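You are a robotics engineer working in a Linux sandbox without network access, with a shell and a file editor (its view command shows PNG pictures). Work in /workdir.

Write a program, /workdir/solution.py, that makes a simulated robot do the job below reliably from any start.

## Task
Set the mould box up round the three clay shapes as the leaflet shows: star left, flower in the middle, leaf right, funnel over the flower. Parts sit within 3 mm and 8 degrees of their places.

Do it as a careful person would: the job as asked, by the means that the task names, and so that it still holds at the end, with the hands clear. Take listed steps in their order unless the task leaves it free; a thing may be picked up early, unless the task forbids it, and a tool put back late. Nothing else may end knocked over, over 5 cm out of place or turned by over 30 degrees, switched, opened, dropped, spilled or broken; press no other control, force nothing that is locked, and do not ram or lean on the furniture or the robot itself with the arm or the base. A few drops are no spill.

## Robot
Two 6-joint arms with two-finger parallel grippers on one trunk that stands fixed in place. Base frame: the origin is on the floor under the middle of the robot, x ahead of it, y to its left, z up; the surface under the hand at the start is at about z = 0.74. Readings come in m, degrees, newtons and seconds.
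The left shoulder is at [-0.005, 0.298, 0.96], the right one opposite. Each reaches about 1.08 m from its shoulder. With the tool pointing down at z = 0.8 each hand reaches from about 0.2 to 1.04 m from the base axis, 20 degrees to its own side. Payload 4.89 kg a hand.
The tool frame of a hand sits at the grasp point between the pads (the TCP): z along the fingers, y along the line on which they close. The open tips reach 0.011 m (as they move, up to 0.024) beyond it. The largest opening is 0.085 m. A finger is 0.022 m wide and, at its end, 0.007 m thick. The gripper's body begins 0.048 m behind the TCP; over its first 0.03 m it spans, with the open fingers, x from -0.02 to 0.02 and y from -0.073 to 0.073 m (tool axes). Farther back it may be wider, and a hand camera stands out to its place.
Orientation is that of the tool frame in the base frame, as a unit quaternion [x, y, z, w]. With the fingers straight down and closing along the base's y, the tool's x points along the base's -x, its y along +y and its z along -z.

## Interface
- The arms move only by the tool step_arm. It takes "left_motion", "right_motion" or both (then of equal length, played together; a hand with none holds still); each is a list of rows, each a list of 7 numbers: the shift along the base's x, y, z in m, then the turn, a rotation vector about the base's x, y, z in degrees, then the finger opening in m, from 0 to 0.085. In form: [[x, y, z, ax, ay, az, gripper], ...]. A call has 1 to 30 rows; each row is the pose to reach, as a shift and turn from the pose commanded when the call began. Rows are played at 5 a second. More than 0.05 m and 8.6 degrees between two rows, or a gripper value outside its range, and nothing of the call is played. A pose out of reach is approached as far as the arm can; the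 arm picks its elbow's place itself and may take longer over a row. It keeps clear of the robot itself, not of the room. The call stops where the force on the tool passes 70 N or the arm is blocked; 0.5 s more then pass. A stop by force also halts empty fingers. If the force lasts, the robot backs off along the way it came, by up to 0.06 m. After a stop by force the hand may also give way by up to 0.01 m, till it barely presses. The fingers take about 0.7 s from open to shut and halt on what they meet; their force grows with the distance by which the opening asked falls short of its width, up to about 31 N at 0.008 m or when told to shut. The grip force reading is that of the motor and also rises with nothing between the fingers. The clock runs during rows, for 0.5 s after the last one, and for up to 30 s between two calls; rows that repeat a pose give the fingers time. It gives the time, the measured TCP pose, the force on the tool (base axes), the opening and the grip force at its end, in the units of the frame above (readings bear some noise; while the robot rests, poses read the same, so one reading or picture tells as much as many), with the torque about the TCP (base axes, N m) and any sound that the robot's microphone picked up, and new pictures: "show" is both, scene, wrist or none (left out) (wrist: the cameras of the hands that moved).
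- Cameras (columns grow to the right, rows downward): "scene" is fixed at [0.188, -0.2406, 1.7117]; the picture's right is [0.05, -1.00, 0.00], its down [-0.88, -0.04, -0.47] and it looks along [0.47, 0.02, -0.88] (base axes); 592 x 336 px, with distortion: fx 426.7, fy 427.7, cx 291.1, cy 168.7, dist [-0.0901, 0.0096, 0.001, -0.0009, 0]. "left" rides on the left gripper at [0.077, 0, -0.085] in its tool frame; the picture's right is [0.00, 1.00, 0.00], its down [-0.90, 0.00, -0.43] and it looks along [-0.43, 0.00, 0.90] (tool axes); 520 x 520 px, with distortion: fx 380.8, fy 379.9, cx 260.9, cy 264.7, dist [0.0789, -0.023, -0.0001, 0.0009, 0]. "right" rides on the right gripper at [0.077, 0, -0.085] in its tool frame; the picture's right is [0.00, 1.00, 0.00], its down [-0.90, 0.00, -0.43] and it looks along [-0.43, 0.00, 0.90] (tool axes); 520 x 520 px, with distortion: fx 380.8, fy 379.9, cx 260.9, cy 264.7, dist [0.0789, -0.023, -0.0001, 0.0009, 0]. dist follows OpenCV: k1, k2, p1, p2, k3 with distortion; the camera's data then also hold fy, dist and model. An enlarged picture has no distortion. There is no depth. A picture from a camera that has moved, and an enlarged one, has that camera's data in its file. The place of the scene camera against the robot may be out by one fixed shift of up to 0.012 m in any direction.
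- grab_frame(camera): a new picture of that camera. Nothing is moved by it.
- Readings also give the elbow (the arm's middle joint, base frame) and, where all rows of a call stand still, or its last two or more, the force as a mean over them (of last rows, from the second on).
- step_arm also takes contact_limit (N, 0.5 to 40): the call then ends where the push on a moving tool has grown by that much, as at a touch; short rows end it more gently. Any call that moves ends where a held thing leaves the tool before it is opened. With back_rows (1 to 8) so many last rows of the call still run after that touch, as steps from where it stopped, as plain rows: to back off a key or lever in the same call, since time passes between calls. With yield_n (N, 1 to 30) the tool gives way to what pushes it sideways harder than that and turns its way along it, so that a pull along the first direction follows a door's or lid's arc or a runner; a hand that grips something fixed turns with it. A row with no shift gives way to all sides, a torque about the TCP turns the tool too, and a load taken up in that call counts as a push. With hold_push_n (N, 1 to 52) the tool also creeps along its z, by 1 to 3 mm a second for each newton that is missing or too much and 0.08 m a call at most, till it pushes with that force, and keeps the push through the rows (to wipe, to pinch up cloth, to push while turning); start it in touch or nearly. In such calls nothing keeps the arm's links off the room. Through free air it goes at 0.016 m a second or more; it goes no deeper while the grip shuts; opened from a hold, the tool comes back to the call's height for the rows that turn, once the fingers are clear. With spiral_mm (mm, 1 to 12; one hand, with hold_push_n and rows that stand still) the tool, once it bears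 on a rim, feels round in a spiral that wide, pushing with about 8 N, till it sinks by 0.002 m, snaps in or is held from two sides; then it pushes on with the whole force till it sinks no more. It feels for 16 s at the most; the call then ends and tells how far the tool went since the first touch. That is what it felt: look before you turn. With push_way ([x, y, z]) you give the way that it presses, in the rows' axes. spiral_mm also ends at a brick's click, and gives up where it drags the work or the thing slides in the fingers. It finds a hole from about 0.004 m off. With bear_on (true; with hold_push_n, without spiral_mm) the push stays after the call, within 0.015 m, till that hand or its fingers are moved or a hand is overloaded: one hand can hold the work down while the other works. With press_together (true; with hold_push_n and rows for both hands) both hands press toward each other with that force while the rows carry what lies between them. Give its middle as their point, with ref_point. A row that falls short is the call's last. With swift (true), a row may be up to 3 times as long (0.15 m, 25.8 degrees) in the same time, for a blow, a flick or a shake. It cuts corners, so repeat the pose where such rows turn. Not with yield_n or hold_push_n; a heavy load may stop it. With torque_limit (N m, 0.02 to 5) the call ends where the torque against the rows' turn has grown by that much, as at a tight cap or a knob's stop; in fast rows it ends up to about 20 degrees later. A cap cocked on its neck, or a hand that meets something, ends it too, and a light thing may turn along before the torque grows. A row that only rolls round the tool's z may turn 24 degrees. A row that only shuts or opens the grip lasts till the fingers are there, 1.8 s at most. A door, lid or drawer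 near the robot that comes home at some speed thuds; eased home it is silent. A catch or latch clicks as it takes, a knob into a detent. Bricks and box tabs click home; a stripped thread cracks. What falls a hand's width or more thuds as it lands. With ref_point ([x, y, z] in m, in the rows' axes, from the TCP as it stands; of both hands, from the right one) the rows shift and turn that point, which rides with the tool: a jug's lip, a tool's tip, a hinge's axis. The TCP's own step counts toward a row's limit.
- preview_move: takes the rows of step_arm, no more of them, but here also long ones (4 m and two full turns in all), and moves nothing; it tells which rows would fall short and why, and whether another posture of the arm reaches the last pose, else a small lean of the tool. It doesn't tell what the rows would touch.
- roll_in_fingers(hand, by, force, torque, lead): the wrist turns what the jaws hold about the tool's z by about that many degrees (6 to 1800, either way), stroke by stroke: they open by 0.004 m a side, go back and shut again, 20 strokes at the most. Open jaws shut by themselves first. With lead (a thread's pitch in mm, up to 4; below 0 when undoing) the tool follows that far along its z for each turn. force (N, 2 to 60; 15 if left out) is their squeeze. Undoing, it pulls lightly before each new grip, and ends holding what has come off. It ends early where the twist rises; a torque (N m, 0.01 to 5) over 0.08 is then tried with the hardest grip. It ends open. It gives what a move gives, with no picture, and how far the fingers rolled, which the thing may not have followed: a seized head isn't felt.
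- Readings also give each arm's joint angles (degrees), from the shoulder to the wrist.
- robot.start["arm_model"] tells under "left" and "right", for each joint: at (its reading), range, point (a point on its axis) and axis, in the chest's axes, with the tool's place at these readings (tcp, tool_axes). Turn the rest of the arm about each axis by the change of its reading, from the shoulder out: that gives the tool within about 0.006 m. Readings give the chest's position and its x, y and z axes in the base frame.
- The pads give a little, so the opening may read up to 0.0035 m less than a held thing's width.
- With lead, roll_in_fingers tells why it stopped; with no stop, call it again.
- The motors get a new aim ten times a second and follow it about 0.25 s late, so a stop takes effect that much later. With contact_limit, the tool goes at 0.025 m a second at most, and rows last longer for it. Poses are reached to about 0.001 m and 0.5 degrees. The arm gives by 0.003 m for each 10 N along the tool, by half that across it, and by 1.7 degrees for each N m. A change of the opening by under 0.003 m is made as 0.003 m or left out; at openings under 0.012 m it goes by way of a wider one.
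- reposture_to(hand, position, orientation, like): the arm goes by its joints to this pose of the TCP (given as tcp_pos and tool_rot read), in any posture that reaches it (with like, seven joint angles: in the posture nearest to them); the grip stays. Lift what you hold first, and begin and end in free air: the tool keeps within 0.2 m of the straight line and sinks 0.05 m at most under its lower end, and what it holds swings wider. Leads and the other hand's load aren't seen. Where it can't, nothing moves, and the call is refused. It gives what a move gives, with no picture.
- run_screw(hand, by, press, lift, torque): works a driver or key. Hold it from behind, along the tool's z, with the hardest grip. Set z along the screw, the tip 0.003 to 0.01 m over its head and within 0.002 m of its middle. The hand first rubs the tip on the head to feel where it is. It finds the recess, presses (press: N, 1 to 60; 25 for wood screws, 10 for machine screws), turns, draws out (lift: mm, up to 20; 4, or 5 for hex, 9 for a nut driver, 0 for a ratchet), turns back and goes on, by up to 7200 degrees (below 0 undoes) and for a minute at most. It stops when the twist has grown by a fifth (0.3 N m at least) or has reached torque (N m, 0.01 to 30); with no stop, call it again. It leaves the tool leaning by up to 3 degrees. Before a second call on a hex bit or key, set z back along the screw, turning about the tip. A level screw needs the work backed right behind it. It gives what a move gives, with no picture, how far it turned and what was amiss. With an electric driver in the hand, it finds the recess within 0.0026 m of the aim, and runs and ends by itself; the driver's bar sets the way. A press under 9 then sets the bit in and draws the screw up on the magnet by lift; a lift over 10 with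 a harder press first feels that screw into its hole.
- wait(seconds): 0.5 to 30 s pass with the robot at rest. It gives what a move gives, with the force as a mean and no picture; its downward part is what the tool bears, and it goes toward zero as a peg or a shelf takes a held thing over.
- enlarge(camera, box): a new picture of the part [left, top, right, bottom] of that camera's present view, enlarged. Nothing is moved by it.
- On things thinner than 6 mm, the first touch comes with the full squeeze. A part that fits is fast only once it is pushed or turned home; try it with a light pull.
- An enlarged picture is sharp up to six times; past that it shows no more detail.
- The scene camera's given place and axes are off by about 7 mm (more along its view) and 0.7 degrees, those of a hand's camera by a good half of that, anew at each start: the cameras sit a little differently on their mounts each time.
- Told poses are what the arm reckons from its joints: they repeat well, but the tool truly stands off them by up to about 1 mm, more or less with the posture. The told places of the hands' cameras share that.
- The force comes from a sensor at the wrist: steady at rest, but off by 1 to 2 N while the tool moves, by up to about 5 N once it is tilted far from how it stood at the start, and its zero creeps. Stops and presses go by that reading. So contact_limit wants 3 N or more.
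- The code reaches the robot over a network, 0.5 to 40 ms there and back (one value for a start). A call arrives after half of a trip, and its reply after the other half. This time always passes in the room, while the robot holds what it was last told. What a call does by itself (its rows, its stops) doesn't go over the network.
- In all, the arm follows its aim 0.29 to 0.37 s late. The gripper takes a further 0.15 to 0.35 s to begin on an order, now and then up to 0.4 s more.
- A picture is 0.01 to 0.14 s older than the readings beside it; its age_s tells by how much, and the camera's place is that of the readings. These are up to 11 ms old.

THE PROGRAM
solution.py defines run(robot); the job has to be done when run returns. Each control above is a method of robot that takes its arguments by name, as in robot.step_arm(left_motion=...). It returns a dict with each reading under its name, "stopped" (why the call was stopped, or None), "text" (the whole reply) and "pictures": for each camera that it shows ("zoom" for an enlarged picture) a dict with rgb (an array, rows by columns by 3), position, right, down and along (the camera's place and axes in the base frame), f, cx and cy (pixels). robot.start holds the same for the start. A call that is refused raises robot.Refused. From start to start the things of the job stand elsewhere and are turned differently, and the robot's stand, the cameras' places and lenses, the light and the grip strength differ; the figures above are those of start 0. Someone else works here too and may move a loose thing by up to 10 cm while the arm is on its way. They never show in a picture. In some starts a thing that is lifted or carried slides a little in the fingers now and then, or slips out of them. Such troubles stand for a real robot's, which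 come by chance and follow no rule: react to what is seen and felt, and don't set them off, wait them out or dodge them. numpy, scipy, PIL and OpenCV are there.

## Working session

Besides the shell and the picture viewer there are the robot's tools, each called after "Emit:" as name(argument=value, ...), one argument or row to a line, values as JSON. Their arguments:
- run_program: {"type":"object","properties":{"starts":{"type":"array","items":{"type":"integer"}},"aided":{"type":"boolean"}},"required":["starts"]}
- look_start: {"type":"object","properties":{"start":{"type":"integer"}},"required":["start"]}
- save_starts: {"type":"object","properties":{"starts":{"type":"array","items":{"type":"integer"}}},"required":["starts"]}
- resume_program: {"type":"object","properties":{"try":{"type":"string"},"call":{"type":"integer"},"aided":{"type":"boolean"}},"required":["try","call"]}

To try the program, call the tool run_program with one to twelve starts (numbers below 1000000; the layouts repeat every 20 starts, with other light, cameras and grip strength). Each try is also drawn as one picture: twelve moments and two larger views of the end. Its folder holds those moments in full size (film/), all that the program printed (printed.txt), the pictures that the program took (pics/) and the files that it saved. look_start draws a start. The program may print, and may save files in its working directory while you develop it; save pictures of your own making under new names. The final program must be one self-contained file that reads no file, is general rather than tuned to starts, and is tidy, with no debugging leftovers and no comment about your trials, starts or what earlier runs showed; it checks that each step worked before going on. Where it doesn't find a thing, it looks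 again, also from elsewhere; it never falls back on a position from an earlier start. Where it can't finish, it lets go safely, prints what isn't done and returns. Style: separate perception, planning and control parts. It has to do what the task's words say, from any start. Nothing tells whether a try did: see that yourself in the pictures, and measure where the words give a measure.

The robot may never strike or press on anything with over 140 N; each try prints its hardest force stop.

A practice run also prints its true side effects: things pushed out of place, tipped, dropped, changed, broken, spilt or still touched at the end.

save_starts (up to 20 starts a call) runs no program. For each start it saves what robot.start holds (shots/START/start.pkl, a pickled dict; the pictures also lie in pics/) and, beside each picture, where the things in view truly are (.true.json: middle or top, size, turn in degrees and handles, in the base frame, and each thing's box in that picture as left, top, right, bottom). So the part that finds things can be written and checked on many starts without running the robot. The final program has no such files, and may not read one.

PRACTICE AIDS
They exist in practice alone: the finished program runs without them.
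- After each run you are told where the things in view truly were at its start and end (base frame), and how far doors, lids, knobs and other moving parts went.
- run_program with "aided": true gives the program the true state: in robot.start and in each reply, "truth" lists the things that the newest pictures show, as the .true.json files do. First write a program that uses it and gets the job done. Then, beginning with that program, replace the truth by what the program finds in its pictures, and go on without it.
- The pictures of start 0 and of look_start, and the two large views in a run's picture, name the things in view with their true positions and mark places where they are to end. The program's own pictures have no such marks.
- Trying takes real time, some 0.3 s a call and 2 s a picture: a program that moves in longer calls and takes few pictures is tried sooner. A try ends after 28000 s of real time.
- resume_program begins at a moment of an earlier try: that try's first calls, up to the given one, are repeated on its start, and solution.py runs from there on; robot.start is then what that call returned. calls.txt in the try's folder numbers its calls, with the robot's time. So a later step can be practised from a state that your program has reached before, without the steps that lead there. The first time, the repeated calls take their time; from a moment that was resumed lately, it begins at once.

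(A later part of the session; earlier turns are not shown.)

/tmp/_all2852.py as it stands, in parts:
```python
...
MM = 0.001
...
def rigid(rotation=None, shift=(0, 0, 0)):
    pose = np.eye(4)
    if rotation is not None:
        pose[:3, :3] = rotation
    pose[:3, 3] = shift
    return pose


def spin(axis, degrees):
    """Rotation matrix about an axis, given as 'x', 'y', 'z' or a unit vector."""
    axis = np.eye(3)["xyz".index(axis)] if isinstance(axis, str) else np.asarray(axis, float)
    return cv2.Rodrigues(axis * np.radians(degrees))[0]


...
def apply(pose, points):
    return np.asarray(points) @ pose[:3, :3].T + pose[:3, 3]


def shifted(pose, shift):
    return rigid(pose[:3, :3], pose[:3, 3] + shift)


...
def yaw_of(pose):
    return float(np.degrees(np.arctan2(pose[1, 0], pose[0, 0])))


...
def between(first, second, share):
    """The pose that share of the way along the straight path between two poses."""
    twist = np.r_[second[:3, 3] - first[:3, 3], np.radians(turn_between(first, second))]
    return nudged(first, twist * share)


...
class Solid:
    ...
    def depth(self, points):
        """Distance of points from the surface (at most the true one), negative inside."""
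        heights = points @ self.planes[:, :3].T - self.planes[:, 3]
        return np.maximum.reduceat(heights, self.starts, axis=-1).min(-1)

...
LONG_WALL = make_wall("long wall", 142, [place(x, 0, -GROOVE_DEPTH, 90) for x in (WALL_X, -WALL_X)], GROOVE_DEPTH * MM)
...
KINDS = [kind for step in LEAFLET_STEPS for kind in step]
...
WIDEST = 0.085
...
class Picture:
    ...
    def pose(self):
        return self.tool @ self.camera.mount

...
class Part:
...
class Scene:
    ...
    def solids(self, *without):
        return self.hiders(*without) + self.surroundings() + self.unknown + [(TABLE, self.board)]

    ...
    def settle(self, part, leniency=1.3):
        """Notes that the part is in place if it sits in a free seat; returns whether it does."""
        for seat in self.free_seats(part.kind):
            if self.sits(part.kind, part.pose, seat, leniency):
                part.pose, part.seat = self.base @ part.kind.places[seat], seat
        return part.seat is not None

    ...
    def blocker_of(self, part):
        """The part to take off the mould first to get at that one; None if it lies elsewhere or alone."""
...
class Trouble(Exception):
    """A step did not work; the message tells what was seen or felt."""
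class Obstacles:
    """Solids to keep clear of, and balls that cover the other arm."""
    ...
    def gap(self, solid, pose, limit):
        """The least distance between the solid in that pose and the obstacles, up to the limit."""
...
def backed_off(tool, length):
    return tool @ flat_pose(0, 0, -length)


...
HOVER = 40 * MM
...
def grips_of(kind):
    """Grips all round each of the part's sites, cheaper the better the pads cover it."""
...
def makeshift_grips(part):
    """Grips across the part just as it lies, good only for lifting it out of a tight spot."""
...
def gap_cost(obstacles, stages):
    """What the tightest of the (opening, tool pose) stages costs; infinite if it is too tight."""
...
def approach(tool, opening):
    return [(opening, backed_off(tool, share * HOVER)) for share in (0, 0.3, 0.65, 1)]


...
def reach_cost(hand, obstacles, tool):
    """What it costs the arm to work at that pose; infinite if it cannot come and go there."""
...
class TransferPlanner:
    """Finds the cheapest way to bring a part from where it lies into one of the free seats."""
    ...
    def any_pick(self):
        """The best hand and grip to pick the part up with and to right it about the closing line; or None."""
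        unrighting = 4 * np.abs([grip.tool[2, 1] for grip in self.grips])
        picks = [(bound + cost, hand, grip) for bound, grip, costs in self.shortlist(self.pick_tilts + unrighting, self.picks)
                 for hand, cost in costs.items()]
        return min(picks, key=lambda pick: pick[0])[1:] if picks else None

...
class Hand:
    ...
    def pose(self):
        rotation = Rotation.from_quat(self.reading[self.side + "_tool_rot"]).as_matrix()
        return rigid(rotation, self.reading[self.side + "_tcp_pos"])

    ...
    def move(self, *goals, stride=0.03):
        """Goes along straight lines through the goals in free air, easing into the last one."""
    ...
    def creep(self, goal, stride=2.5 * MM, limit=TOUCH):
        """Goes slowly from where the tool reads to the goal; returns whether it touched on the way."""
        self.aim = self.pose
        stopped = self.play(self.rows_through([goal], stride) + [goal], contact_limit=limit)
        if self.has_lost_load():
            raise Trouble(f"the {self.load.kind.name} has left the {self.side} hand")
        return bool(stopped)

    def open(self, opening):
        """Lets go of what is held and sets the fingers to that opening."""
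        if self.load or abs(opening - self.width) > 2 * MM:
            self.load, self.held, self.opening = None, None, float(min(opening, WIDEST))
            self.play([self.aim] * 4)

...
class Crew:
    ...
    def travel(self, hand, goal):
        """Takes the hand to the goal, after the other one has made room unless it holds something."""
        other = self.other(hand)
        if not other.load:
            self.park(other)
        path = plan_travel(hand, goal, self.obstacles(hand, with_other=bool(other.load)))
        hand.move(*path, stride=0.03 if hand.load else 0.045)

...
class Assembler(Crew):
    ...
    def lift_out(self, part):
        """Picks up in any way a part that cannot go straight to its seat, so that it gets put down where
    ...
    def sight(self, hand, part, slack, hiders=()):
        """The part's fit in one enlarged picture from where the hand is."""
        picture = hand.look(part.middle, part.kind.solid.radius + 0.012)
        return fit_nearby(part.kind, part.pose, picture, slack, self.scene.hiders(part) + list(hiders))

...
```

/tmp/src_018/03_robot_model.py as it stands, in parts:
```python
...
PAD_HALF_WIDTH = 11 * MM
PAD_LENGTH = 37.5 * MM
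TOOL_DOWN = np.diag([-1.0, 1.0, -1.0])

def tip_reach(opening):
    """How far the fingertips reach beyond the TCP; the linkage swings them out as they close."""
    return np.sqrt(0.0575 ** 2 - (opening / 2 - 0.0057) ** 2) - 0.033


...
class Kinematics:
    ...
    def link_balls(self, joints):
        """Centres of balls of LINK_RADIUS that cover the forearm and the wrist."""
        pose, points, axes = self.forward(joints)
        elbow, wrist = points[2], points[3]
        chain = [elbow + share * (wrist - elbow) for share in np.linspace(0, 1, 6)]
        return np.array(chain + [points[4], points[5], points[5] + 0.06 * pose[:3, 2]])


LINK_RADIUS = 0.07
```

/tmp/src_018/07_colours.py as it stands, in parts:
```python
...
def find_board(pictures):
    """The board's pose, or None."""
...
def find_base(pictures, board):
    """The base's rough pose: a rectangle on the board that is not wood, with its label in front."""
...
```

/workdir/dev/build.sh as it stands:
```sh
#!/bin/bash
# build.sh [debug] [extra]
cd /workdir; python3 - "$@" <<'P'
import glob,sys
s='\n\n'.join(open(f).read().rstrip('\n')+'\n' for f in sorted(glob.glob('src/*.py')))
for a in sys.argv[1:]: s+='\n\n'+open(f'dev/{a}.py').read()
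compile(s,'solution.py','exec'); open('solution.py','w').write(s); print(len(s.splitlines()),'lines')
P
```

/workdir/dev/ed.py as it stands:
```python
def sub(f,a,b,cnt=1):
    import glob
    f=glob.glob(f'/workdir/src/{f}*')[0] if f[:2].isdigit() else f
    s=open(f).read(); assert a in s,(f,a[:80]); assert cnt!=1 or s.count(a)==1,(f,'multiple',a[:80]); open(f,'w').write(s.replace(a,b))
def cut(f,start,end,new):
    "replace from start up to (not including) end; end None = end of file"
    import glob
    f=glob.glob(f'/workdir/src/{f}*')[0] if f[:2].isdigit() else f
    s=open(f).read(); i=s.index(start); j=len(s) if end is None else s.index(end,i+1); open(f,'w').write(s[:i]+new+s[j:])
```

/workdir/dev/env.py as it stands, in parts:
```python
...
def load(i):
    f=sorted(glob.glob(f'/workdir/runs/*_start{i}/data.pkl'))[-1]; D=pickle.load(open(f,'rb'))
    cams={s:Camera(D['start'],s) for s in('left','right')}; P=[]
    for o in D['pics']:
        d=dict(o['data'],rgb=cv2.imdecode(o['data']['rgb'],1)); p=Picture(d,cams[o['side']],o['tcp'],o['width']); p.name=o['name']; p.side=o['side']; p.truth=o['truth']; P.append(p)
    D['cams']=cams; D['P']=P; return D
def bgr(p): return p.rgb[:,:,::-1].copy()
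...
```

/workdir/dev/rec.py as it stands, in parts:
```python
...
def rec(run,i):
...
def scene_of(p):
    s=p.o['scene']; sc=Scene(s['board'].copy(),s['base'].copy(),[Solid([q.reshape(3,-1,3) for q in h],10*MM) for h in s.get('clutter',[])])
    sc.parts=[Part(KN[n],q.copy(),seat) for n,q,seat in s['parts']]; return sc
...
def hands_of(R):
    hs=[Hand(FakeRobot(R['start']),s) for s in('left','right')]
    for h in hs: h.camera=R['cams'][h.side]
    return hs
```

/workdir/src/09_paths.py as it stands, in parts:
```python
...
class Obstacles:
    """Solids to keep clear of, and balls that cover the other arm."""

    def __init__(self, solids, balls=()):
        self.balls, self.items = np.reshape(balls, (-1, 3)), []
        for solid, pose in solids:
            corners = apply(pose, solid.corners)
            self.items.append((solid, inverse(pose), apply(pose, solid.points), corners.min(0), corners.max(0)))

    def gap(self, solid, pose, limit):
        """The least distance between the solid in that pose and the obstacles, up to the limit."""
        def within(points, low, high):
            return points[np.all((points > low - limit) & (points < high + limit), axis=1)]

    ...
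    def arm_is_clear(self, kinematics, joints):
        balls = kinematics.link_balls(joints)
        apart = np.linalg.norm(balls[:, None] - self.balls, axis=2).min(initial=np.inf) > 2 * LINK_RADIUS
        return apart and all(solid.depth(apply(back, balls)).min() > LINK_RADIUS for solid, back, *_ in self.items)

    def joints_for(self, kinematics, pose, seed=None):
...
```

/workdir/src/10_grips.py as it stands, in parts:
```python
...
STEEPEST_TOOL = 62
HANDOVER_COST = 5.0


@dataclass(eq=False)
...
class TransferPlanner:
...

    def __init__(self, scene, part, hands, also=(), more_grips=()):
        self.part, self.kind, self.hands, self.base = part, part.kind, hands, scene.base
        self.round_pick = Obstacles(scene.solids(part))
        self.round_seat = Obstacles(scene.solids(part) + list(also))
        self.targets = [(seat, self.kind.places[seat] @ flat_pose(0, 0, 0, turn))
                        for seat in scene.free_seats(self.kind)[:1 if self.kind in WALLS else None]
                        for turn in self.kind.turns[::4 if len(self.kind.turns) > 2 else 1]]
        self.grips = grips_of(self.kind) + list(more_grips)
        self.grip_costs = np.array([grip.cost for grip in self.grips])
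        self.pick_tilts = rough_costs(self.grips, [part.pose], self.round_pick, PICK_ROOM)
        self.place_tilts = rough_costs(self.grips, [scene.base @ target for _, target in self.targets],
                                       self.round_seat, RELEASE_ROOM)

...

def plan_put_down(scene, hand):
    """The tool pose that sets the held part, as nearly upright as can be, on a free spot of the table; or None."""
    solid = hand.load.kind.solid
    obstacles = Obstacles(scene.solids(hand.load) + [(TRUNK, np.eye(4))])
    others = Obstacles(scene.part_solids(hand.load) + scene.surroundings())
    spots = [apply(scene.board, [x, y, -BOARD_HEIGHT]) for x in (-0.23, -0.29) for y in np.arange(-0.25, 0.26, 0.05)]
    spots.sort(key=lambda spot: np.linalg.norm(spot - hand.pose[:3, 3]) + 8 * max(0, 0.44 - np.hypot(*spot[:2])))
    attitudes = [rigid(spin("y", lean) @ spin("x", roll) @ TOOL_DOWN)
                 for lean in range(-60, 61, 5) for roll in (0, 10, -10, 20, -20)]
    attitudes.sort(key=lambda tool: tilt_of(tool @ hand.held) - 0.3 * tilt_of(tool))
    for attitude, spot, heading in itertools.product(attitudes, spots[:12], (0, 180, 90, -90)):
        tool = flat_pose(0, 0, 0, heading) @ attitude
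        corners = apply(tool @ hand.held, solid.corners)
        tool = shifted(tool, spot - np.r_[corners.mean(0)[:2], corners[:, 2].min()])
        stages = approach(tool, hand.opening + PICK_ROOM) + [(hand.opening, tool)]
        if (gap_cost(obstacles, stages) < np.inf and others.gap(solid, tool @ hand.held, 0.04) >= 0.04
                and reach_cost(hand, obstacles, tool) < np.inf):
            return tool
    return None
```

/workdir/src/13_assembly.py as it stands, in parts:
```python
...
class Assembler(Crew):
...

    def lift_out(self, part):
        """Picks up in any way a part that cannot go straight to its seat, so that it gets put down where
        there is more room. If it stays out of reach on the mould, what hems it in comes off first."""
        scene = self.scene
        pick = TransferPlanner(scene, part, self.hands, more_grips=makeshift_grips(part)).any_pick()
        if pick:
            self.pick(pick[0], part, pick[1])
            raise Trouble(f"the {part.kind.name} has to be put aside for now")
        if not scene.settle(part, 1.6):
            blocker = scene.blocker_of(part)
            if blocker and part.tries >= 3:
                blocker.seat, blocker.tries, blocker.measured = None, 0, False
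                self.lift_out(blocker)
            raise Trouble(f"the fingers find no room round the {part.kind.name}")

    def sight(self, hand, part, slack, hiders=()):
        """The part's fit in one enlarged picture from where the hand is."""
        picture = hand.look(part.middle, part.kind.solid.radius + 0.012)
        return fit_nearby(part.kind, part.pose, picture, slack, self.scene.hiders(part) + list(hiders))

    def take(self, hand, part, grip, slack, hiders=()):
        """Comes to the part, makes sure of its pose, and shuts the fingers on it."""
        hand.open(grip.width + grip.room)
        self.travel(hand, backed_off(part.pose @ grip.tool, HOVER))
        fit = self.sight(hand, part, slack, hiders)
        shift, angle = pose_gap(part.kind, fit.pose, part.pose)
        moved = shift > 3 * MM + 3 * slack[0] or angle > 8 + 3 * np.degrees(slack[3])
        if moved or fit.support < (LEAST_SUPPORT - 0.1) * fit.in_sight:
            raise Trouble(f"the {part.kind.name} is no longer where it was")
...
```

```bash
cd /workdir/dev; export PYTHONPATH=.:$PYTHONPATH; cat > /tmp/e2.py <<'E'
from ed import *
sub('09','''    """Solids to keep clear of, and balls that cover the other arm."""

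    def __init__(self, solids, balls=()):
        self.balls, self.items = np.reshape(balls, (-1, 3)), []
''','''    """Solids to keep clear of, and balls that cover the other arm. Unless room is tight, the gripper's
    body keeps as far from the solids as the arm's links do."""

    def __init__(self, solids, balls=(), tight=False):
        self.balls, self.items, self.tight = np.reshape(balls, (-1, 3)), [], tight
''')
sub('09','''        return apart and all(solid.depth(apply(back, balls)).min() > LINK_RADIUS for solid, back, *_ in self.items)
''','''        balls = balls[:-1] if self.tight else balls
        return apart and all(solid.depth(apply(back, balls)).min() > LINK_RADIUS for solid, back, *_ in self.items)
''')
sub('03','''cover the forearm and the wrist."""''','''cover the forearm, the wrist and, last, the gripper's body."""''')
sub('03','''PAD_LENGTH = 37.5 * MM
''','''LINK_RADIUS = 0.07
''')
sub('03','''

LINK_RADIUS = 0.07
''','',-1) if 0 else None
sub('10','''    def __init__(self, scene, part, hands, also=(), more_grips=()):
        self.part, self.kind, self.hands, self.base = part, part.kind, hands, scene.base
        self.round_pick = Obstacles(scene.solids(part))
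''','''    def __init__(self, scene, part, hands, also=(), makeshift=False):
        self.part, self.kind, self.hands, self.base = part, part.kind, hands, scene.base
        self.round_pick = Obstacles(scene.solids(part), tight=makeshift)
''')
sub('10','''grips_of(self.kind) + list(more_grips)''','''grips_of(self.kind) + (makeshift_grips(part) if makeshift else [])''')
sub('10','''def plan_put_down(scene, hand):''','''def plan_shove(scene, part, hands):
    """A hand, and the two tool poses between which its shut fingers push the part along to where it
    can be picked up; None if there is no such push."""
    solid, rest = part.kind.solid, replace(scene, parts=[other for other in scene.parts if other is not part])
    obstacles, points = Obstacles(rest.solids(), tight=True), apply(part.pose, solid.points) - part.middle
    sunk = min(obstacles.gap(solid, part.pose, 1 * MM), 0) - 1 * MM
    for length, heading in itertools.product((0.03, 0.06), yaw_of(scene.base) + np.arange(0, 360, 30)):
        frame = spin("z", heading)
        slides = np.linspace(0, length, 7)[:, None] * frame[:, 0]
        if any(obstacles.gap(solid, shifted(part.pose, slide), 1 * MM) < sunk for slide in slides):
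            continue
        rear, _, bottom = (points @ frame)[np.abs(points @ frame[:, 1]) < PAD_HALF_WIDTH].min(0)
        for side, rise, hand in itertools.product((90, -90), (2 * MM, 4 * MM), hands):
            start = rigid(spin("z", heading + side) @ TOOL_DOWN,
                          part.middle + frame @ [rear - SHOVE_RUN_UP, 0, bottom + rise + tip_reach(0)])
            end = shifted(start, slides[-1] + (SHOVE_RUN_UP - 7 * MM) * frame[:, 0])
            stages = approach(start, 0) + approach(end, 0) + [(0, between(start, end, k / 8)) for k in range(8)]
            if max(gap_cost(obstacles, stages), *(reach_cost(hand, obstacles, tool) for tool in (start, end))) < np.inf:
                moved = Part(part.kind, shifted(part.pose, slides[-1]))
                if TransferPlanner(rest, moved, hands, makeshift=True).any_pick():
                    return hand, start, end
                break
    return None


def plan_put_down(scene, hand):''')
sub('10','''HANDOVER_COST = 5.0
''','''HANDOVER_COST = 5.0
SHOVE_RUN_UP = 16 * MM
''')
cut('13','    def lift_out(self, part):','    def sight(','''    def lift_out(self, part):
        """Picks up in any way a part that cannot go straight to its seat, so that it gets put down where
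        there is more room. If it is out of reach, it gets pushed into the open, or what hems it in on
        the mould comes off first."""
        scene = self.scene
        pick = TransferPlanner(scene, part, self.hands, makeshift=True).any_pick()
        if pick:
            self.pick(pick[0], part, pick[1])
            raise Trouble(f"the {part.kind.name} has to be put aside for now")
        if scene.settle(part, 1.6):
            return
        push, blocker = plan_shove(scene, part, self.hands), scene.blocker_of(part)
        if push and not (blocker and part.tries >= 4):
            self.shove(*push)
        elif blocker and part.tries >= 3:
            blocker.seat, blocker.tries, blocker.measured = None, 0, False
            self.lift_out(blocker)
        raise Trouble(f"the fingers find no room round the {part.kind.name}")

    def shove(self, hand, start, end):
        hand.open(0)
        self.travel(hand, backed_off(start, HOVER))
        if not hand.creep(start, 2 * MM):
            hand.creep(end, 3 * MM)
            hand.move(between(hand.aim, start, 0.1))
        hand.move(backed_off(hand.aim, HOVER), stride=0.01)

''')
E
python3 /tmp/e2.py; tail -5 ../src/03_robot_model.py; python3 - <<'E'
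p='/workdir/src/03_robot_model.py'; s=open(p).read()
s=s.rstrip('\n'); assert s.endswith('LINK_RADIUS = 0.07'); s=s[:-len('LINK_RADIUS = 0.07')].rstrip('\n')+'\n'; open(p,'w').write(s)
E
grep -n "PAD_LENGTH\|more_grips" ../src/*.py debug.py; cat debug.py
cat > /tmp/c6.py <<'E'
from rec import *
import time
for st in (49,52):
    R=rec('018',st); P=R['P']; hs=hands_of(R)
    p=[p for p in P if p.o.get('where')=='advance/measure'][-5]
    sc=scene_of(p); w=[q for q in sc.parts if q.kind is LONG_WALL and q.seat is None][0]
    t=time.time(); a=TransferPlanner(sc,w,hs,makeshift=True).any_pick(); print(st,a and (a[0].side,a[1].width,(w.pose@a[1].tool).round(3)),time.time()-t)
    t=time.time(); a=plan_shove(sc,w,hs); print(st,a and (a[0].side,a[1].round(3),a[2][:3,3].round(3)),time.time()-t)
E
timeout 500 python3 /tmp/c6.py
```

```text
        chain = [elbow + share * (wrist - elbow) for share in np.linspace(0, 1, 6)]
        return np.array(chain + [points[4], points[5], points[5] + 0.06 * pose[:3, 2]])


LINK_RADIUS = 0.07
# ---- development recorder (never part of the final file)
import pickle as _pk, time as _tm, traceback as _tb
class _Stream:
    n=0
    def __init__(s,name,mode): s.f=open(name,mode); s.b='b' in mode
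    def __len__(s): return s.n
    def append(s,x):
        s.n+=1
        if s.b: _pk.dump(x,s.f)
        else: s.f.write(x+'\n')
        s.f.flush()
_LOG=_Stream('log.txt','w'); _PICS=_Stream('pics.pkl','wb'); _ST={'t':0,'where':[]}
def _say(*a): _LOG.append(f"[{_ST['t']:.0f}s cpu{_tm.process_time():.0f}] "+' '.join(str(x) for x in a))
np.set_printoptions(suppress=True,precision=2,linewidth=200)
def _pp(p): return f"{(p[:3,3]*1e3).round(1)} t{tilt_of(p):.1f} y{yaw_of(p):.1f}"
def _wrap(cls,name,after=None):
    f=getattr(cls,name)
    def g(self,*a,**k):
        _ST['where'].append(name)
        try:
            r=f(self,*a,**k)
            if after: after(self,r,*a,**k)
            return r
        except Trouble as e:
            if not getattr(e,'seen',0): e.seen=1; _say('TROUBLE in','/'.join(_ST['where']),e)
            raise
        finally: _ST['where'].pop()
    setattr(cls,name,g)
_look=Hand.look
def _look2(self,*a):
    p=_look(self,*a); p.n=len(_PICS); sc=_ST['A'].scene
    _PICS.append(dict(where='/'.join(_ST['where']),side=self.side,jpg=cv2.imencode('.png',p.rgb)[1],tool=p.tool,f=p.f,centre=p.centre,opening=p.opening,truth=_ST.get('truth'),held=self.held,load=self.load and self.load.kind.name,
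      scene=sc and dict(clutter=[h.pieces for h in sc.clutter],board=sc.board.copy(),base=sc.base.copy(),parts=[(q.kind.name,q.pose.copy(),q.seat) for q in sc.parts]),call=_ST.get('n')))
    return p
Hand.look=_look2
_FITS=[]
_fp=fit_pose; _sp=search_pose
def _name(s): return next((k.name for k in KINDS if k.solid is s),{id(BASE):'base',id(BOARD):'board',id(PEG_SOLID):'peg'}.get(id(s),'base'))
def fit_pose(solid,pose,pictures,*a,**k):
    r=_fp(solid,pose,pictures,*a,**k)
    if not _ST.get('quiet'):
        _FITS.append((_name(solid),[p.n for p in pictures],pose,r.pose))
        _say('   fit',len(_FITS)-1,_name(solid),'pics',[p.n for p in pictures],f'sup {r.support:.2f}/{r.in_sight:.2f} n{r.seen} d',((apply(r.pose,solid.centre)-apply(pose,solid.centre))*1e3).round(1),turn_between(pose,r.pose).round(1))
    return r
def search_pose(kind,spot,pictures,*a,**k):
    _ST['quiet']=1; r=_sp(kind,spot,pictures,*a,**k); _ST['quiet']=0; _FITS.append((kind.name,[p.n for p in pictures],r.pose,r.pose))
    _say('   search',len(_FITS)-1,kind.name,(spot*1e3).round(),'pics',[p.n for p in pictures],f'sup {r.support:.2f}/{r.in_sight:.2f}',_pp(r.pose)); return r
_wrap(Crew,'find_kit',lambda s,r,a:_say('kit base',_pp(s.scene.base),'board',_pp(s.scene.board)))
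_wrap(Crew,'survey',lambda s,r:_say('survey',[(p.kind.name,p.seat,*(p.middle*1e3).round().astype(int).tolist(),round(tilt_of(p.pose))) for p in s.scene.parts],'missing',[k.name for k in KINDS if s.scene.missing(k)]))
_wrap(Crew,'measure',lambda s,r,h,p:_say('measured',h.side,p.kind.name,(p.middle*1e3).round(1),_pp(p.pose)))
_wrap(TransferPlanner,'cheapest',lambda s,r:_say('PLAN',s.kind.name,r and f"cost {r.cost:.1f} {r.picker.side}->{r.placer.side} w {r.pick_grip.width*1e3:.0f}/{r.place_grip.width*1e3:.0f} gripcost {r.pick_grip.cost:.1f} tilt {180-tilt_of(s.part.pose@r.pick_grip.tool):.0f}/{180-tilt_of(r.place_grip.tool):.0f} seat {r.seat} tcp {(r.place_grip.tool[:3,3]*1e3).round(1)}"))
_wrap(Hand,'creep',lambda s,r,g,*a:_say('  creep','TOUCH' if r else '','err',((s.pose[:3,3]-g[:3,3])*1e3).round(2),f"{angle_between(s.pose,g):.2f}",'F',np.round(s.reading[s.side+'_ft_force'],1),'call',_ST['n']))
_wrap(Hand,'shut_on',lambda s,r,p,g:_say(' shut',f'{s.width*1e3:.1f} vs {g.width*1e3:.1f}'))
_wrap(Crew,'travel')
_wrap(TransferPlanner,'any_pick',lambda s,r:_say('ANYPICK',r and f"{r[0].side} w {r[1].width*1e3:.1f} room {r[1].room*1e3:.0f} cost {r[1].cost:.1f} tilt {180-tilt_of(s.part.pose@r[1].tool):.0f}"))
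for _n in('take','hand_over','measure_load','measure_seat','insert','confirm','final_check','put_down','mount','advance','free_hands'): _wrap(Assembler,_n,(lambda n:lambda s,r,*a,**k:_say('done',n,'call',_ST['n']) if n in('insert','mount','hand_over','put_down','final_check') else None)(_n))
_init=Assembler.__init__
def _init2(s,r): _ST['A']=s; _init(s,r)
Assembler.__init__=_init2
_run=run
def _inject(robot,n,k): return getattr(robot,n)(**k)
def run(robot):
    class Spy:
        start=robot.start; Refused=robot.Refused
        def __getattr__(s,n):
            def f(**k):
                r=_inject(robot,n,k); _ST['n']=_ST.get('n',0)+1; _ST['t']=r.get('time',_ST['t'])
                if 'truth' in r and r.get('pictures'): _ST['truth']=r['truth']
                if r.get('stopped') and 'contact_limit' not in k: _say('STOPPED',r['stopped'],'call',_ST['n'])
                if r.get('stopped') and 'contact_limit' in k: _say('  stop:',str(r['stopped'])[:70])
                for line in r.get('text','').splitlines():
                    if 'sound' in line or 'heard' in line or 'short' in line: _say('TEXT',line[:200])
                return r
            return f
    try: _run(Spy())
    except Exception: _say(_tb.format_exc()); print(_tb.format_exc()[-900:])
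    A=_ST['A']; import resource; _say('end maxrss MB',resource.getrusage(resource.RUSAGE_SELF).ru_maxrss//1024)
    _pk.dump(dict(start={k:v for k,v in robot.start.items() if k!='text'},fits=_FITS,mounts={h.side:h.camera.mount for h in A.hands}),open('rec.pkl','wb'))
49 ('left', 0.052000000000000005, array([[ 0.025,  1.   ,  0.001,  0.761],
       [ 0.988, -0.025,  0.151,  0.135],
       [ 0.151, -0.002, -0.989,  0.779],
       [ 0.   ,  0.   ,  0.   ,  1.   ]])) 1.449899673461914
49 None 0.10524320602416992
52 None 0.7268812656402588
52 ('left', array([[ 1.   ,  0.004,  0.   ,  0.586],
       [ 0.004, -1.   ,  0.   , -0.111],
       [ 0.   ,  0.   , -1.   ,  0.781],
       [ 0.   ,  0.   ,  0.   ,  1.   ]]), array([ 0.586, -0.042,  0.781])) 2.3321313858032227
```

```bash
cd /workdir; cat > dev/resume.py <<'E'
# ---- development only: lets the program begin in the middle of an earlier try
_FROM='018_start52'
_run1=run
def run(robot):
    s0=_pk.load(open(f'/workdir/runs/{_FROM}/rec.pkl','rb'))['start']; now=robot.start
    class R:
        start=s0; Refused=robot.Refused
        def __getattr__(s,n): return getattr(robot,n)
    init=Assembler.__init__
    def init3(s,r):
        init(s,r); reading=robot.wait(seconds=0.5)
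        for h in s.hands: h.reading=reading; h.aim=h.pose; h.opening=min(WIDEST,h.width)
    Assembler.__init__=init3
    _run1(R())
E
python3 - <<'E'
p='/workdir/dev/debug.py'; s=open(p).read()
s=s.replace("'advance','free_hands')","'advance','free_hands','shove')"); open(p,'w').write(s)
E
awk '$0~/ 6[0-2][0-9]\.[0-9]* s|t=6[0-2]/' runs/018_start52/calls.txt | head -12 | cut -c1-150; sed -n '300,303p' runs/018_start52/calls.txt | cut -c1-200; dev/build.sh debug resume
```

```text
268 602.4 s step_arm
269 604.5 s step_arm
270 606.4 s step_arm
271 608.3 s step_arm
272 614.2 s step_arm
273 619.0 s step_arm
274 619.0 s grab_frame
275 622.6 s step_arm
276 622.6 s grab_frame
277 625.8 s step_arm
278 625.8 s grab_frame
279 629.5 s step_arm
300 683.0 s step_arm
301 683.0 s grab_frame
302 687.8 s step_arm
303 687.8 s grab_frame
2399 lines
```

Emit:
resume_program(
  try="018_start52",
  call=272,
  aided=true,
)

```text
start 52: the program ran to its end; ended at 1757 s after 427 calls; force stops 0; side effects: none; picture: runs/019_start52/film.png
truly, at the start (base frame, m): cream clay star middle [0.476, -0.246, 0.751], turned 139.0 degrees; brown clay flower middle [0.633, -0.32, 0.763], turned 105.0 degrees; grey clay leaf middle [0.603, -0.181, 0.765], turned -69.0 degrees; pink key stud middle [0.578, 0.073, 0.764], turned -112.0 degrees; pink key stud middle [0.555, 0.04, 0.764], turned -173.0 degrees; long blue wall middle [0.583, 0.19, 0.781], turned -90.0 degrees; long blue wall middle [0.693, 0.19, 0.781], turned -90.0 degrees; short blue wall middle [0.748, 0.19, 0.781], turned -90.0 degrees; short blue wall middle [0.638, 0.19, 0.781], turned -90.0 degrees; orange corner clip middle [0.795, 0.049, 0.761], turned 173.0 degrees; orange corner clip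 middle [0.665, -0.163, 0.761], turned -85.0 degrees; orange corner clip middle [0.795, -0.171, 0.761], turned -14.0 degrees; orange corner clip middle [0.807, -0.081, 0.761], turned 84.0 degrees; white funnel bridge middle [0.776, -0.332, 0.773], turned 28.0 degrees; yellow t-shirt middle [0.667, -0.525, 0.775], its own corners (two of the hem, then the upper outer ends) [[0.586, -0.52, 0.742], [0.662, -0.502, 0.741], [0.683, -0.623, 0.741], [0.606, -0.452, 0.743]], the middle of its top edge [0.759, -0.578, 0.742], 17% lying open; black mould base middle [0.678, -0.03, 0.763], turned -90.0 degrees
truly, at the end (base frame, m): cream clay star middle [0.678, 0.012, 0.775], turned -90.0 degrees; brown clay flower middle [0.679, -0.03, 0.775], turned 90.0 degrees; grey clay leaf middle [0.679, -0.072, 0.775], turned -90.0 degrees; pink key stud middle [0.653, -0.052, 0.776], turned -153.0 degrees; pink key stud middle [0.704, -0.009, 0.776], turned 129.0 degrees; long blue wall middle [0.719, -0.03, 0.788], turned -90.0 degrees; long blue wall middle [0.586, -0.024, 0.763], turned 90.0 degrees; short blue wall middle [0.748, 0.19, 0.781], turned -90.0 degrees; short blue wall middle [0.638, 0.19, 0.781], turned -90.0 degrees; orange corner clip middle [0.795, 0.049, 0.761], turned 173.0 degrees; orange corner clip middle [0.665, -0.163, 0.761], turned -85.0 degrees; orange corner clip middle [0.795, -0.171, 0.761], turned -14.0 degrees; orange corner clip middle [0.807, -0.081, 0.761], turned 84.0 degrees; white funnel bridge middle [0.776, -0.332, 0.773], turned 28.0 degrees; yellow t-shirt middle [0.667, -0.525, 0.775], its own corners (two of the hem, then the upper outer ends) [[0.586, -0.52, 0.742], [0.662, -0.502, 0.741], [0.683, -0.623, 0.741], [0.606, -0.452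, 0.743]], the middle of its top edge [0.759, -0.578, 0.742], 17% lying open
Trouble: the board with the base is not in view
Trouble: the board with the base is not in view
Trouble: the board with the base is not in view
Trouble: the board with the base is not in view
Trouble: the board with the base is not in view
Trouble: the board with the base is not in view
Trouble: the board with the base is not in view
Trouble: the board with the base is not in view
Trouble: the board with the base is not in view
Trouble: the board with the base is not in view
Trouble: the board with the base is not in view
Trouble: the board with the base is not in view
Trouble: the board with the base is not in view
Trouble: the board with the base is not in view
Trouble: the board with the base is not in view
Trouble: the board with the base is not in view
Trouble: the board with the base is not in view
Trouble: the board with the base is not in view
Trouble: the board with the base is not in view
Trouble: the board with the base is not in view
Trouble: the board with the base is not in view
Trouble: the board with the base is not in view
Trouble: the board with the base is not in view
Trouble: the board with the base is not in view
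Trouble: the board with the base is not in view
Giving up: the board with the base is not in view
Not in place: 2 x stud, 1 x star, 1 x flower, 1 x leaf, 2 x long wall, 2 x short wall, 4 x clip, 1 x bridge
```

```bash
cd /workdir/dev; export PYTHONPATH=.:$PYTHONPATH; cat ../src/07_colours.py; cat > /tmp/c7.py <<'E'
from rec import *
R=rec('019',52); P=R['P']
ov=P[:2]
b=find_board(ov); print(b is not None and b.round(3))
if b is not None: print(find_base(ov,b))
cv2.imwrite('/tmp/a.png',np.hstack([bgr(p.rgb) if 0 else p.rgb[...,::-1] for p in ov]))
E
timeout 200 python3 /tmp/c7.py; head -5 ../runs/019_start52/log.txt | cut -c1-200
```

```text
# =============================================================================================
# Perception: finding things by their colours
# =============================================================================================

TABLE_HEIGHT = 0.74
CELL = 2 * MM


def outline_mask(picture, solid, pose, grow=0):
    """The pixels that a solid covers, grown or shrunk by so many pixels."""
    mask = np.zeros(picture.rgb.shape[:2], np.uint8)
    for piece in solid.pieces:
        corners = apply(pose, piece)
        corners = corners[apply(inverse(picture.pose), corners)[:, 2] > 0.01]
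        if len(corners) > 2:
            cv2.fillConvexPoly(mask, cv2.convexHull(np.round(picture.project(corners)).astype(np.int32)), 1)
    return (cv2.dilate if grow > 0 else cv2.erode)(mask, np.ones((2 * abs(grow) + 1,) * 2, np.uint8)) > 0


class Colours:
    """The colours of a picture as warmth (red over blue), greenness and brightness."""

    def __init__(self, picture):
        self.picture = picture
        red, green, blue = np.log(np.moveaxis(picture.blurred(0.7), -1, 0) + 8.0)
        self.warmth, self.greenness = red - blue, green - (red + blue) / 2
        self.value = picture.blurred(0.7).max(-1)
        small = cv2.resize(self.value.astype(np.uint8), None, fx=0.25, fy=0.25, interpolation=cv2.INTER_AREA)
        self.ground = cv2.resize(cv2.medianBlur(small, 25), tuple(picture.size)).astype(np.float32)
        self.free = ~outline_mask(picture, gripper_at(picture.opening, fingers_only=True), picture.tool, 4)
        self.wood = (self.warmth > 0.3) & (self.warmth < 0.8) & (self.greenness > 0) & (self.greenness < 0.15)
        self.white = (np.abs(self.warmth) < 0.27) & (self.value > 1.25 * self.ground)
        self.cloth = (self.warmth > 0.6) & (self.greenness > 0.25)

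    def of_part(self, colour, board, base):
        """Which pixels have that colour of the parts."""
        warmth, greenness, value = self.warmth, self.greenness, self.value
        if colour == "pink":
            return (greenness < -0.07) & (warmth < 0.5) & (value > 90)
        if colour == "brown":
            return (warmth > 0.5) & (greenness < -0.04 * warmth)
        if colour == "orange":
            sides = (warmth > 0.66) & (warmth + value / 250 > 1.55) & (greenness > -0.03) & (greenness < 0.25)
            sides = cv2.morphologyEx(sides.astype(np.uint8), cv2.MORPH_OPEN, np.ones((3, 3), np.uint8))
            beside = cv2.distanceTransform(1 - sides, cv2.DIST_L2, 3) < 25 * MM / self.picture.pixel_size(board[:3, 3])
            return (sides > 0) | (beside & (value > 1.2 * self.ground) & (warmth > 0.05))   # the tops glare
        on_base = outline_mask(self.picture, BASE, base, 3)
        on_wood = outline_mask(self.picture, BOARD, board, -3) & ~on_base
        ground = self.ground.copy()
        grey = np.abs(warmth) < 0.27
        for region in (on_base, ~on_base & ~on_wood):
            if (region & grey & self.free).any():
                ground[region] = np.minimum(ground[region], 1.3 * np.median(value[region & grey & self.free]))
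        light = value > np.where(on_wood, 70, np.minimum(1.22 * ground, 248))
        if colour == "pale":
            return light & grey & (warmth > -0.05) & (np.abs(greenness) < 0.07)
        tinted = (warmth < -0.17) & (greenness > 0.015) & (value > 1.05 * np.minimum(self.ground, 90))
        return tinted | (light & (warmth < 0.08) & (greenness > -0.02))     # blue faces glare, or look grey


colours_of = functools.lru_cache(maxsize=12)(Colours)


class Plan:
    """A level grid on which pictures vote for what lies in each cell."""

    def __init__(self, frame, x0, x1, y0, y1):
        cells = np.stack(np.meshgrid(np.arange(x0, x1, CELL), np.arange(y0, y1, CELL), [0.0], indexing="ij"), -1)
        self.points = apply(frame, cells[:, :, 0])

    def votes(self, pictures, shown, usable=None, lift=0.0):
        """The share of the pictures that see a cell which show the mask there, and their number."""
        ayes, voters = np.zeros((2,) + self.points.shape[:2], np.float32)
        for picture, mask, free in zip(pictures, shown, usable or [colours_of(each).free for each in pictures]):
            pixels = picture.project(self.points + lift * UP)
            sees = sample(free.astype(np.float32), pixels) * picture.holds(pixels, 8)
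            ayes += sees * sample(mask.astype(np.float32), pixels)
            voters += sees
        return ayes / np.maximum(voters, 0.5), voters

    def patches(self, mask, thinnest):
        """The cells of each connected patch of the mask, largest first, without thin strands."""
        disc = cv2.getStructuringElement(cv2.MORPH_ELLIPSE, (int(thinnest / CELL) | 1,) * 2)
        count, labels = cv2.connectedComponents(cv2.morphologyEx(mask.astype(np.uint8), cv2.MORPH_OPEN, disc))
        return sorted((labels == k for k in range(1, count)), key=lambda cells: -cells.sum())

    def rectangle_round(self, cells):
        """The pose of the rectangle round the cells, with y along its length, and its two sizes."""
        (x, y), sizes, yaw = cv2.minAreaRect(self.points[cells][:, :2].astype(np.float32) / MM)
        yaw += 90 * (sizes[0] > sizes[1])
        return flat_pose(x * MM, y * MM, self.points[0, 0, 2], (yaw + 90) % 180 - 90), np.sort(sizes) * MM


def find_board(pictures):
    """The board's pose, or None."""
    plan = Plan(flat_pose(0, 0, TABLE_HEIGHT + BOARD_HEIGHT), 0.2, 1.2, -0.8, 0.8)
    wood = plan.patches(plan.votes(pictures, [colours_of(each).wood for each in pictures])[0] > 0.45, 6 * MM)
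    if not wood:
        return None
    board, sizes = plan.rectangle_round(np.any([cells for cells in wood if cells.sum() > wood[0].sum() / 8], 0))
    return board if np.abs(sizes - np.ptp(BOARD.corners, axis=0)[:2]).max() < 0.05 else None


def find_base(pictures, board):
    """The base's rough pose: a rectangle on the board that is not wood, with its label in front."""
    plan = Plan(shifted(board, BASE_HEIGHT * UP), -0.16, 0.16, -0.37, 0.37)
    other = plan.votes(pictures, [~colours_of(each).wood for each in pictures])[0]
    white = plan.votes(pictures, [colours_of(each).white for each in pictures])[0]
    for cells in plan.patches(other > 0.6, 70 * MM):
        pose, sizes = plan.rectangle_round(cells)
        if np.abs(sizes - np.ptp(BASE.corners, axis=0)[:2]).max() < 0.035:
            x, y, _ = np.moveaxis(apply(inverse(pose), plan.points), -1, 0)
            front, back = (white[(np.abs(x - side * 0.056) < 0.012) & (np.abs(y) < 0.03)].mean() for side in (-1, 1))
            return pose @ flat_pose(0, 0, 0, 180 * (back > front + 0.1))
    return None


def find_clutter(pictures, board):
    """Heaps of cloth beside the board, as solids in the robot's frame."""
    plan = Plan(board, -0.4, 0.2, -0.75, 0.75)
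    cloth = plan.votes(pictures, [colours_of(each).cloth for each in pictures])[0] > 0.55
    heaps = []
    for cells in plan.patches(cv2.morphologyEx(np.uint8(cloth), cv2.MORPH_CLOSE, np.ones((9, 9))), 25 * MM):
        foot = cv2.approxPolyDP(cv2.convexHull(plan.points[cells][:, :2].astype(np.float32) / MM), 4, True)[:, 0]
        floor = (board[2, 3] - BOARD_HEIGHT) / MM
        top = (foot + foot.mean(0)) / 2
        heaps.append(Solid([loft((foot, floor), (foot, floor + 25), (top, floor + 140))], 10 * MM))
    return heaps


def find_spots(colour, pictures, board, base, known):
    """Points where the pictures agree on a part's colour, apart from the known (solid, pose) pairs."""
    shown = [colours_of(picture).of_part(colour, board, base) for picture in pictures]
    usable = [colours_of(picture).free & ~np.any([outline_mask(picture, *thing, grow=3) for thing in known], 0)
              for picture in pictures]
    plan = Plan(board, -0.43, 0.165, -0.6, 0.6)
    on_base = BASE.depth(apply(inverse(base), plan.points)) < 0.01
    lifts = np.array([0, 10, 20, 32, 46, 62]) * MM
    layers = []
    for lift, likelihood in zip(lifts, (1, 1, 0.9, on_base, on_base, on_base)):
        share, voters = plan.votes(pictures, shown, usable, lift)
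        layers.append(likelihood * cv2.GaussianBlur(share * np.minimum(voters / 1.9, 1), (0, 0), 1.2))
    layers, spots = np.array(layers), []
    for cells in plan.patches(layers.max(0) > 0.45, 5 * MM):
        weights = np.maximum(layers[:, cells] - 0.6 * layers[:, cells].max(), 0) ** 2
        spots.append(weights.sum(0) @ plan.points[cells] / weights.sum() + UP * (weights.sum(1) @ lifts) / weights.sum())
    return spots
[[ 1.     0.     0.     0.679]
 [ 0.     1.     0.    -0.028]
 [ 0.     0.     1.     0.752]
 [ 0.     0.     0.     1.   ]]
None
[659s cpu2] TROUBLE in find_kit the board with the base is not in view
[705s cpu4] TROUBLE in find_kit the board with the base is not in view
[751s cpu5] TROUBLE in find_kit the board with the base is not in view
[796s cpu6] TROUBLE in find_kit the board with the base is not in view
[842s cpu7] TROUBLE in find_kit the board with the base is not in view
```

View /tmp/a.png

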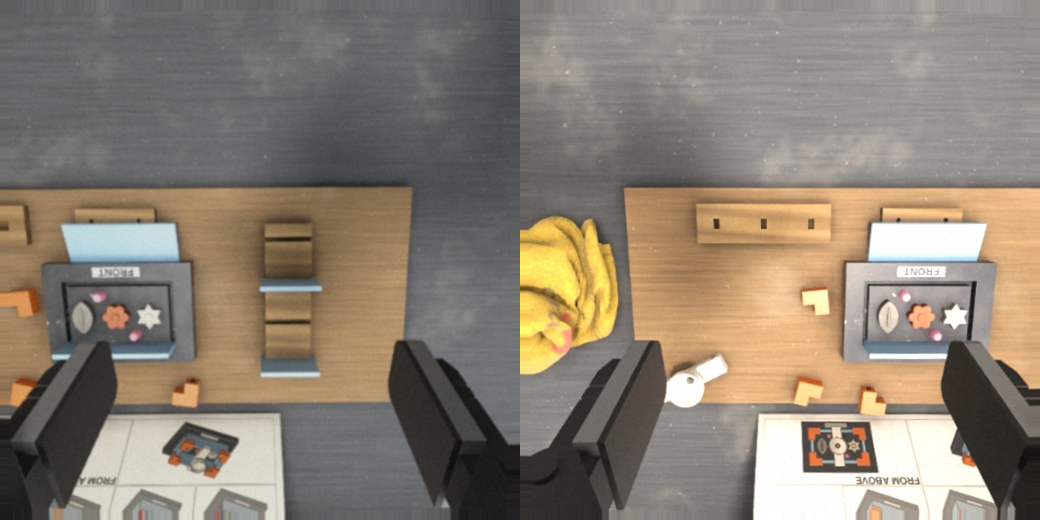

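```bash
cd /workdir; cat > dev/resume.py <<'E'
# ---- development only: lets the program begin in the middle of an earlier try
_FROM,_CALL='018_start52',272
_run1=run
def run(robot):
    rec=_pk.load(open(f'/workdir/runs/{_FROM}/rec.pkl','rb')); s0=rec['start']
    g=open(f'/workdir/runs/{_FROM}/pics.pkl','rb')
    while g.peek(1):
        o=_pk.load(g)
        if o['call']>_CALL: break
    class R:
        start=s0; Refused=robot.Refused
        def __getattr__(s,n): return getattr(robot,n)
    def find_kit(s,attempt):
        reading=robot.wait(seconds=0.5); sc=o['scene']; kn={k.name:k for k in KINDS}
        for h in s.hands: h.reading=reading; h.aim=h.pose; h.opening=min(WIDEST,h.width); h.camera.mount=rec['mounts'][h.side]
        s.scene=Scene(sc['board'],sc['base']); s.scene.parts=[Part(kn[n],q,seat) for n,q,seat in sc['parts']]
    Assembler.find_kit=find_kit
    _run1(R())
E
dev/build.sh debug resume
```

```text
2403 lines
```

Emit:
resume_program(
  try="018_start52",
  call=272,
  aided=true,
)

```text
start 52: the program ran to its end; ended at 2453 s after 781 calls; force stops 0; side effects: none; picture: runs/020_start52/film.png
truly, at the start (base frame, m): cream clay star middle [0.476, -0.246, 0.751], turned 139.0 degrees; brown clay flower middle [0.633, -0.32, 0.763], turned 105.0 degrees; grey clay leaf middle [0.603, -0.181, 0.765], turned -69.0 degrees; pink key stud middle [0.578, 0.073, 0.764], turned -112.0 degrees; pink key stud middle [0.555, 0.04, 0.764], turned -173.0 degrees; long blue wall middle [0.583, 0.19, 0.781], turned -90.0 degrees; long blue wall middle [0.693, 0.19, 0.781], turned -90.0 degrees; short blue wall middle [0.748, 0.19, 0.781], turned -90.0 degrees; short blue wall middle [0.638, 0.19, 0.781], turned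 -90.0 degrees; orange corner clip middle [0.795, 0.049, 0.761], turned 173.0 degrees; orange corner clip middle [0.665, -0.163, 0.761], turned -85.0 degrees; orange corner clip middle [0.795, -0.171, 0.761], turned -14.0 degrees; orange corner clip middle [0.807, -0.081, 0.761], turned 84.0 degrees; white funnel bridge middle [0.776, -0.332, 0.773], turned 28.0 degrees; yellow t-shirt middle [0.667, -0.525, 0.775], its own corners (two of the hem, then the upper outer ends) [[0.586, -0.52, 0.742], [0.662, -0.502, 0.741], [0.683, -0.623, 0.741], [0.606, -0.452, 0.743]], the middle of its top edge [0.759, -0.578, 0.742], 17% lying open; black mould base middle [0.678, -0.03, 0.763], turned -90.0 degrees
truly, at the end (base frame, m): cream clay star middle [0.679, 0.012, 0.775], turned -90.0 degrees; brown clay flower middle [0.679, -0.03, 0.775], turned 90.0 degrees; grey clay leaf middle [0.679, -0.072, 0.775], turned -90.0 degrees; pink key stud middle [0.653, -0.051, 0.776], turned -154.0 degrees; pink key stud middle [0.705, -0.009, 0.776], turned 128.0 degrees; long blue wall middle [0.719, -0.03, 0.788], turned -90.0 degrees; long blue wall middle [0.638, -0.03, 0.788], turned -90.0 degrees; short blue wall middle [0.679, -0.098, 0.788], turned 180.0 degrees; short blue wall middle [0.679, 0.038, 0.788], turned 180.0 degrees; orange corner clip middle [0.711, -0.091, 0.811], turned 90.0 degrees; orange corner clip middle [0.645, -0.09, 0.811], turned 0.0 degrees; orange corner clip middle [0.711, 0.031, 0.811], turned -180.0 degrees; orange corner clip middle [0.646, 0.03, 0.811], turned -90.0 degrees; white funnel bridge middle [0.678, -0.029, 0.827], turned -90.0 degrees; black mould base middle [0.679, -0.03, 0.763], turned -90.0 degrees; mould parts board middle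 [0.668, -0.03, 0.753], turned -90.0 degrees
Trouble: the fingers find no room round the long wall
Trouble: the fingers find no room round the long wall
Trouble: the long wall is no longer where it was
Trouble: the fingers find no room round the long wall
Trouble: the fingers find no room round the long wall
Trouble: the fingers find no room round the long wall
Trouble: the fingers find no room round the long wall
Trouble: the fingers find no room round the long wall
Trouble: the fingers find no room round the long wall
Trouble: the fingers find no room round the long wall
Trouble: the fingers find no room round the long wall
Trouble: the fingers find no room round the long wall
Trouble: the fingers find no room round the long wall
Trouble: the fingers find no room round the long wall
Trouble: the fingers find no room round the long wall
Trouble: the long wall has to be put aside for now
Trouble: the fingers shut to 0.0 mm on a long wall of 52.0 mm
The long wall is in place.
The short wall is in place.
Trouble: the short wall sits 4.1 mm and 4 degrees off its place
The clip is in place.
The clip is in place.
The clip is in place.
The clip is in place.
The bridge is in place.
The mould box is set up.
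```

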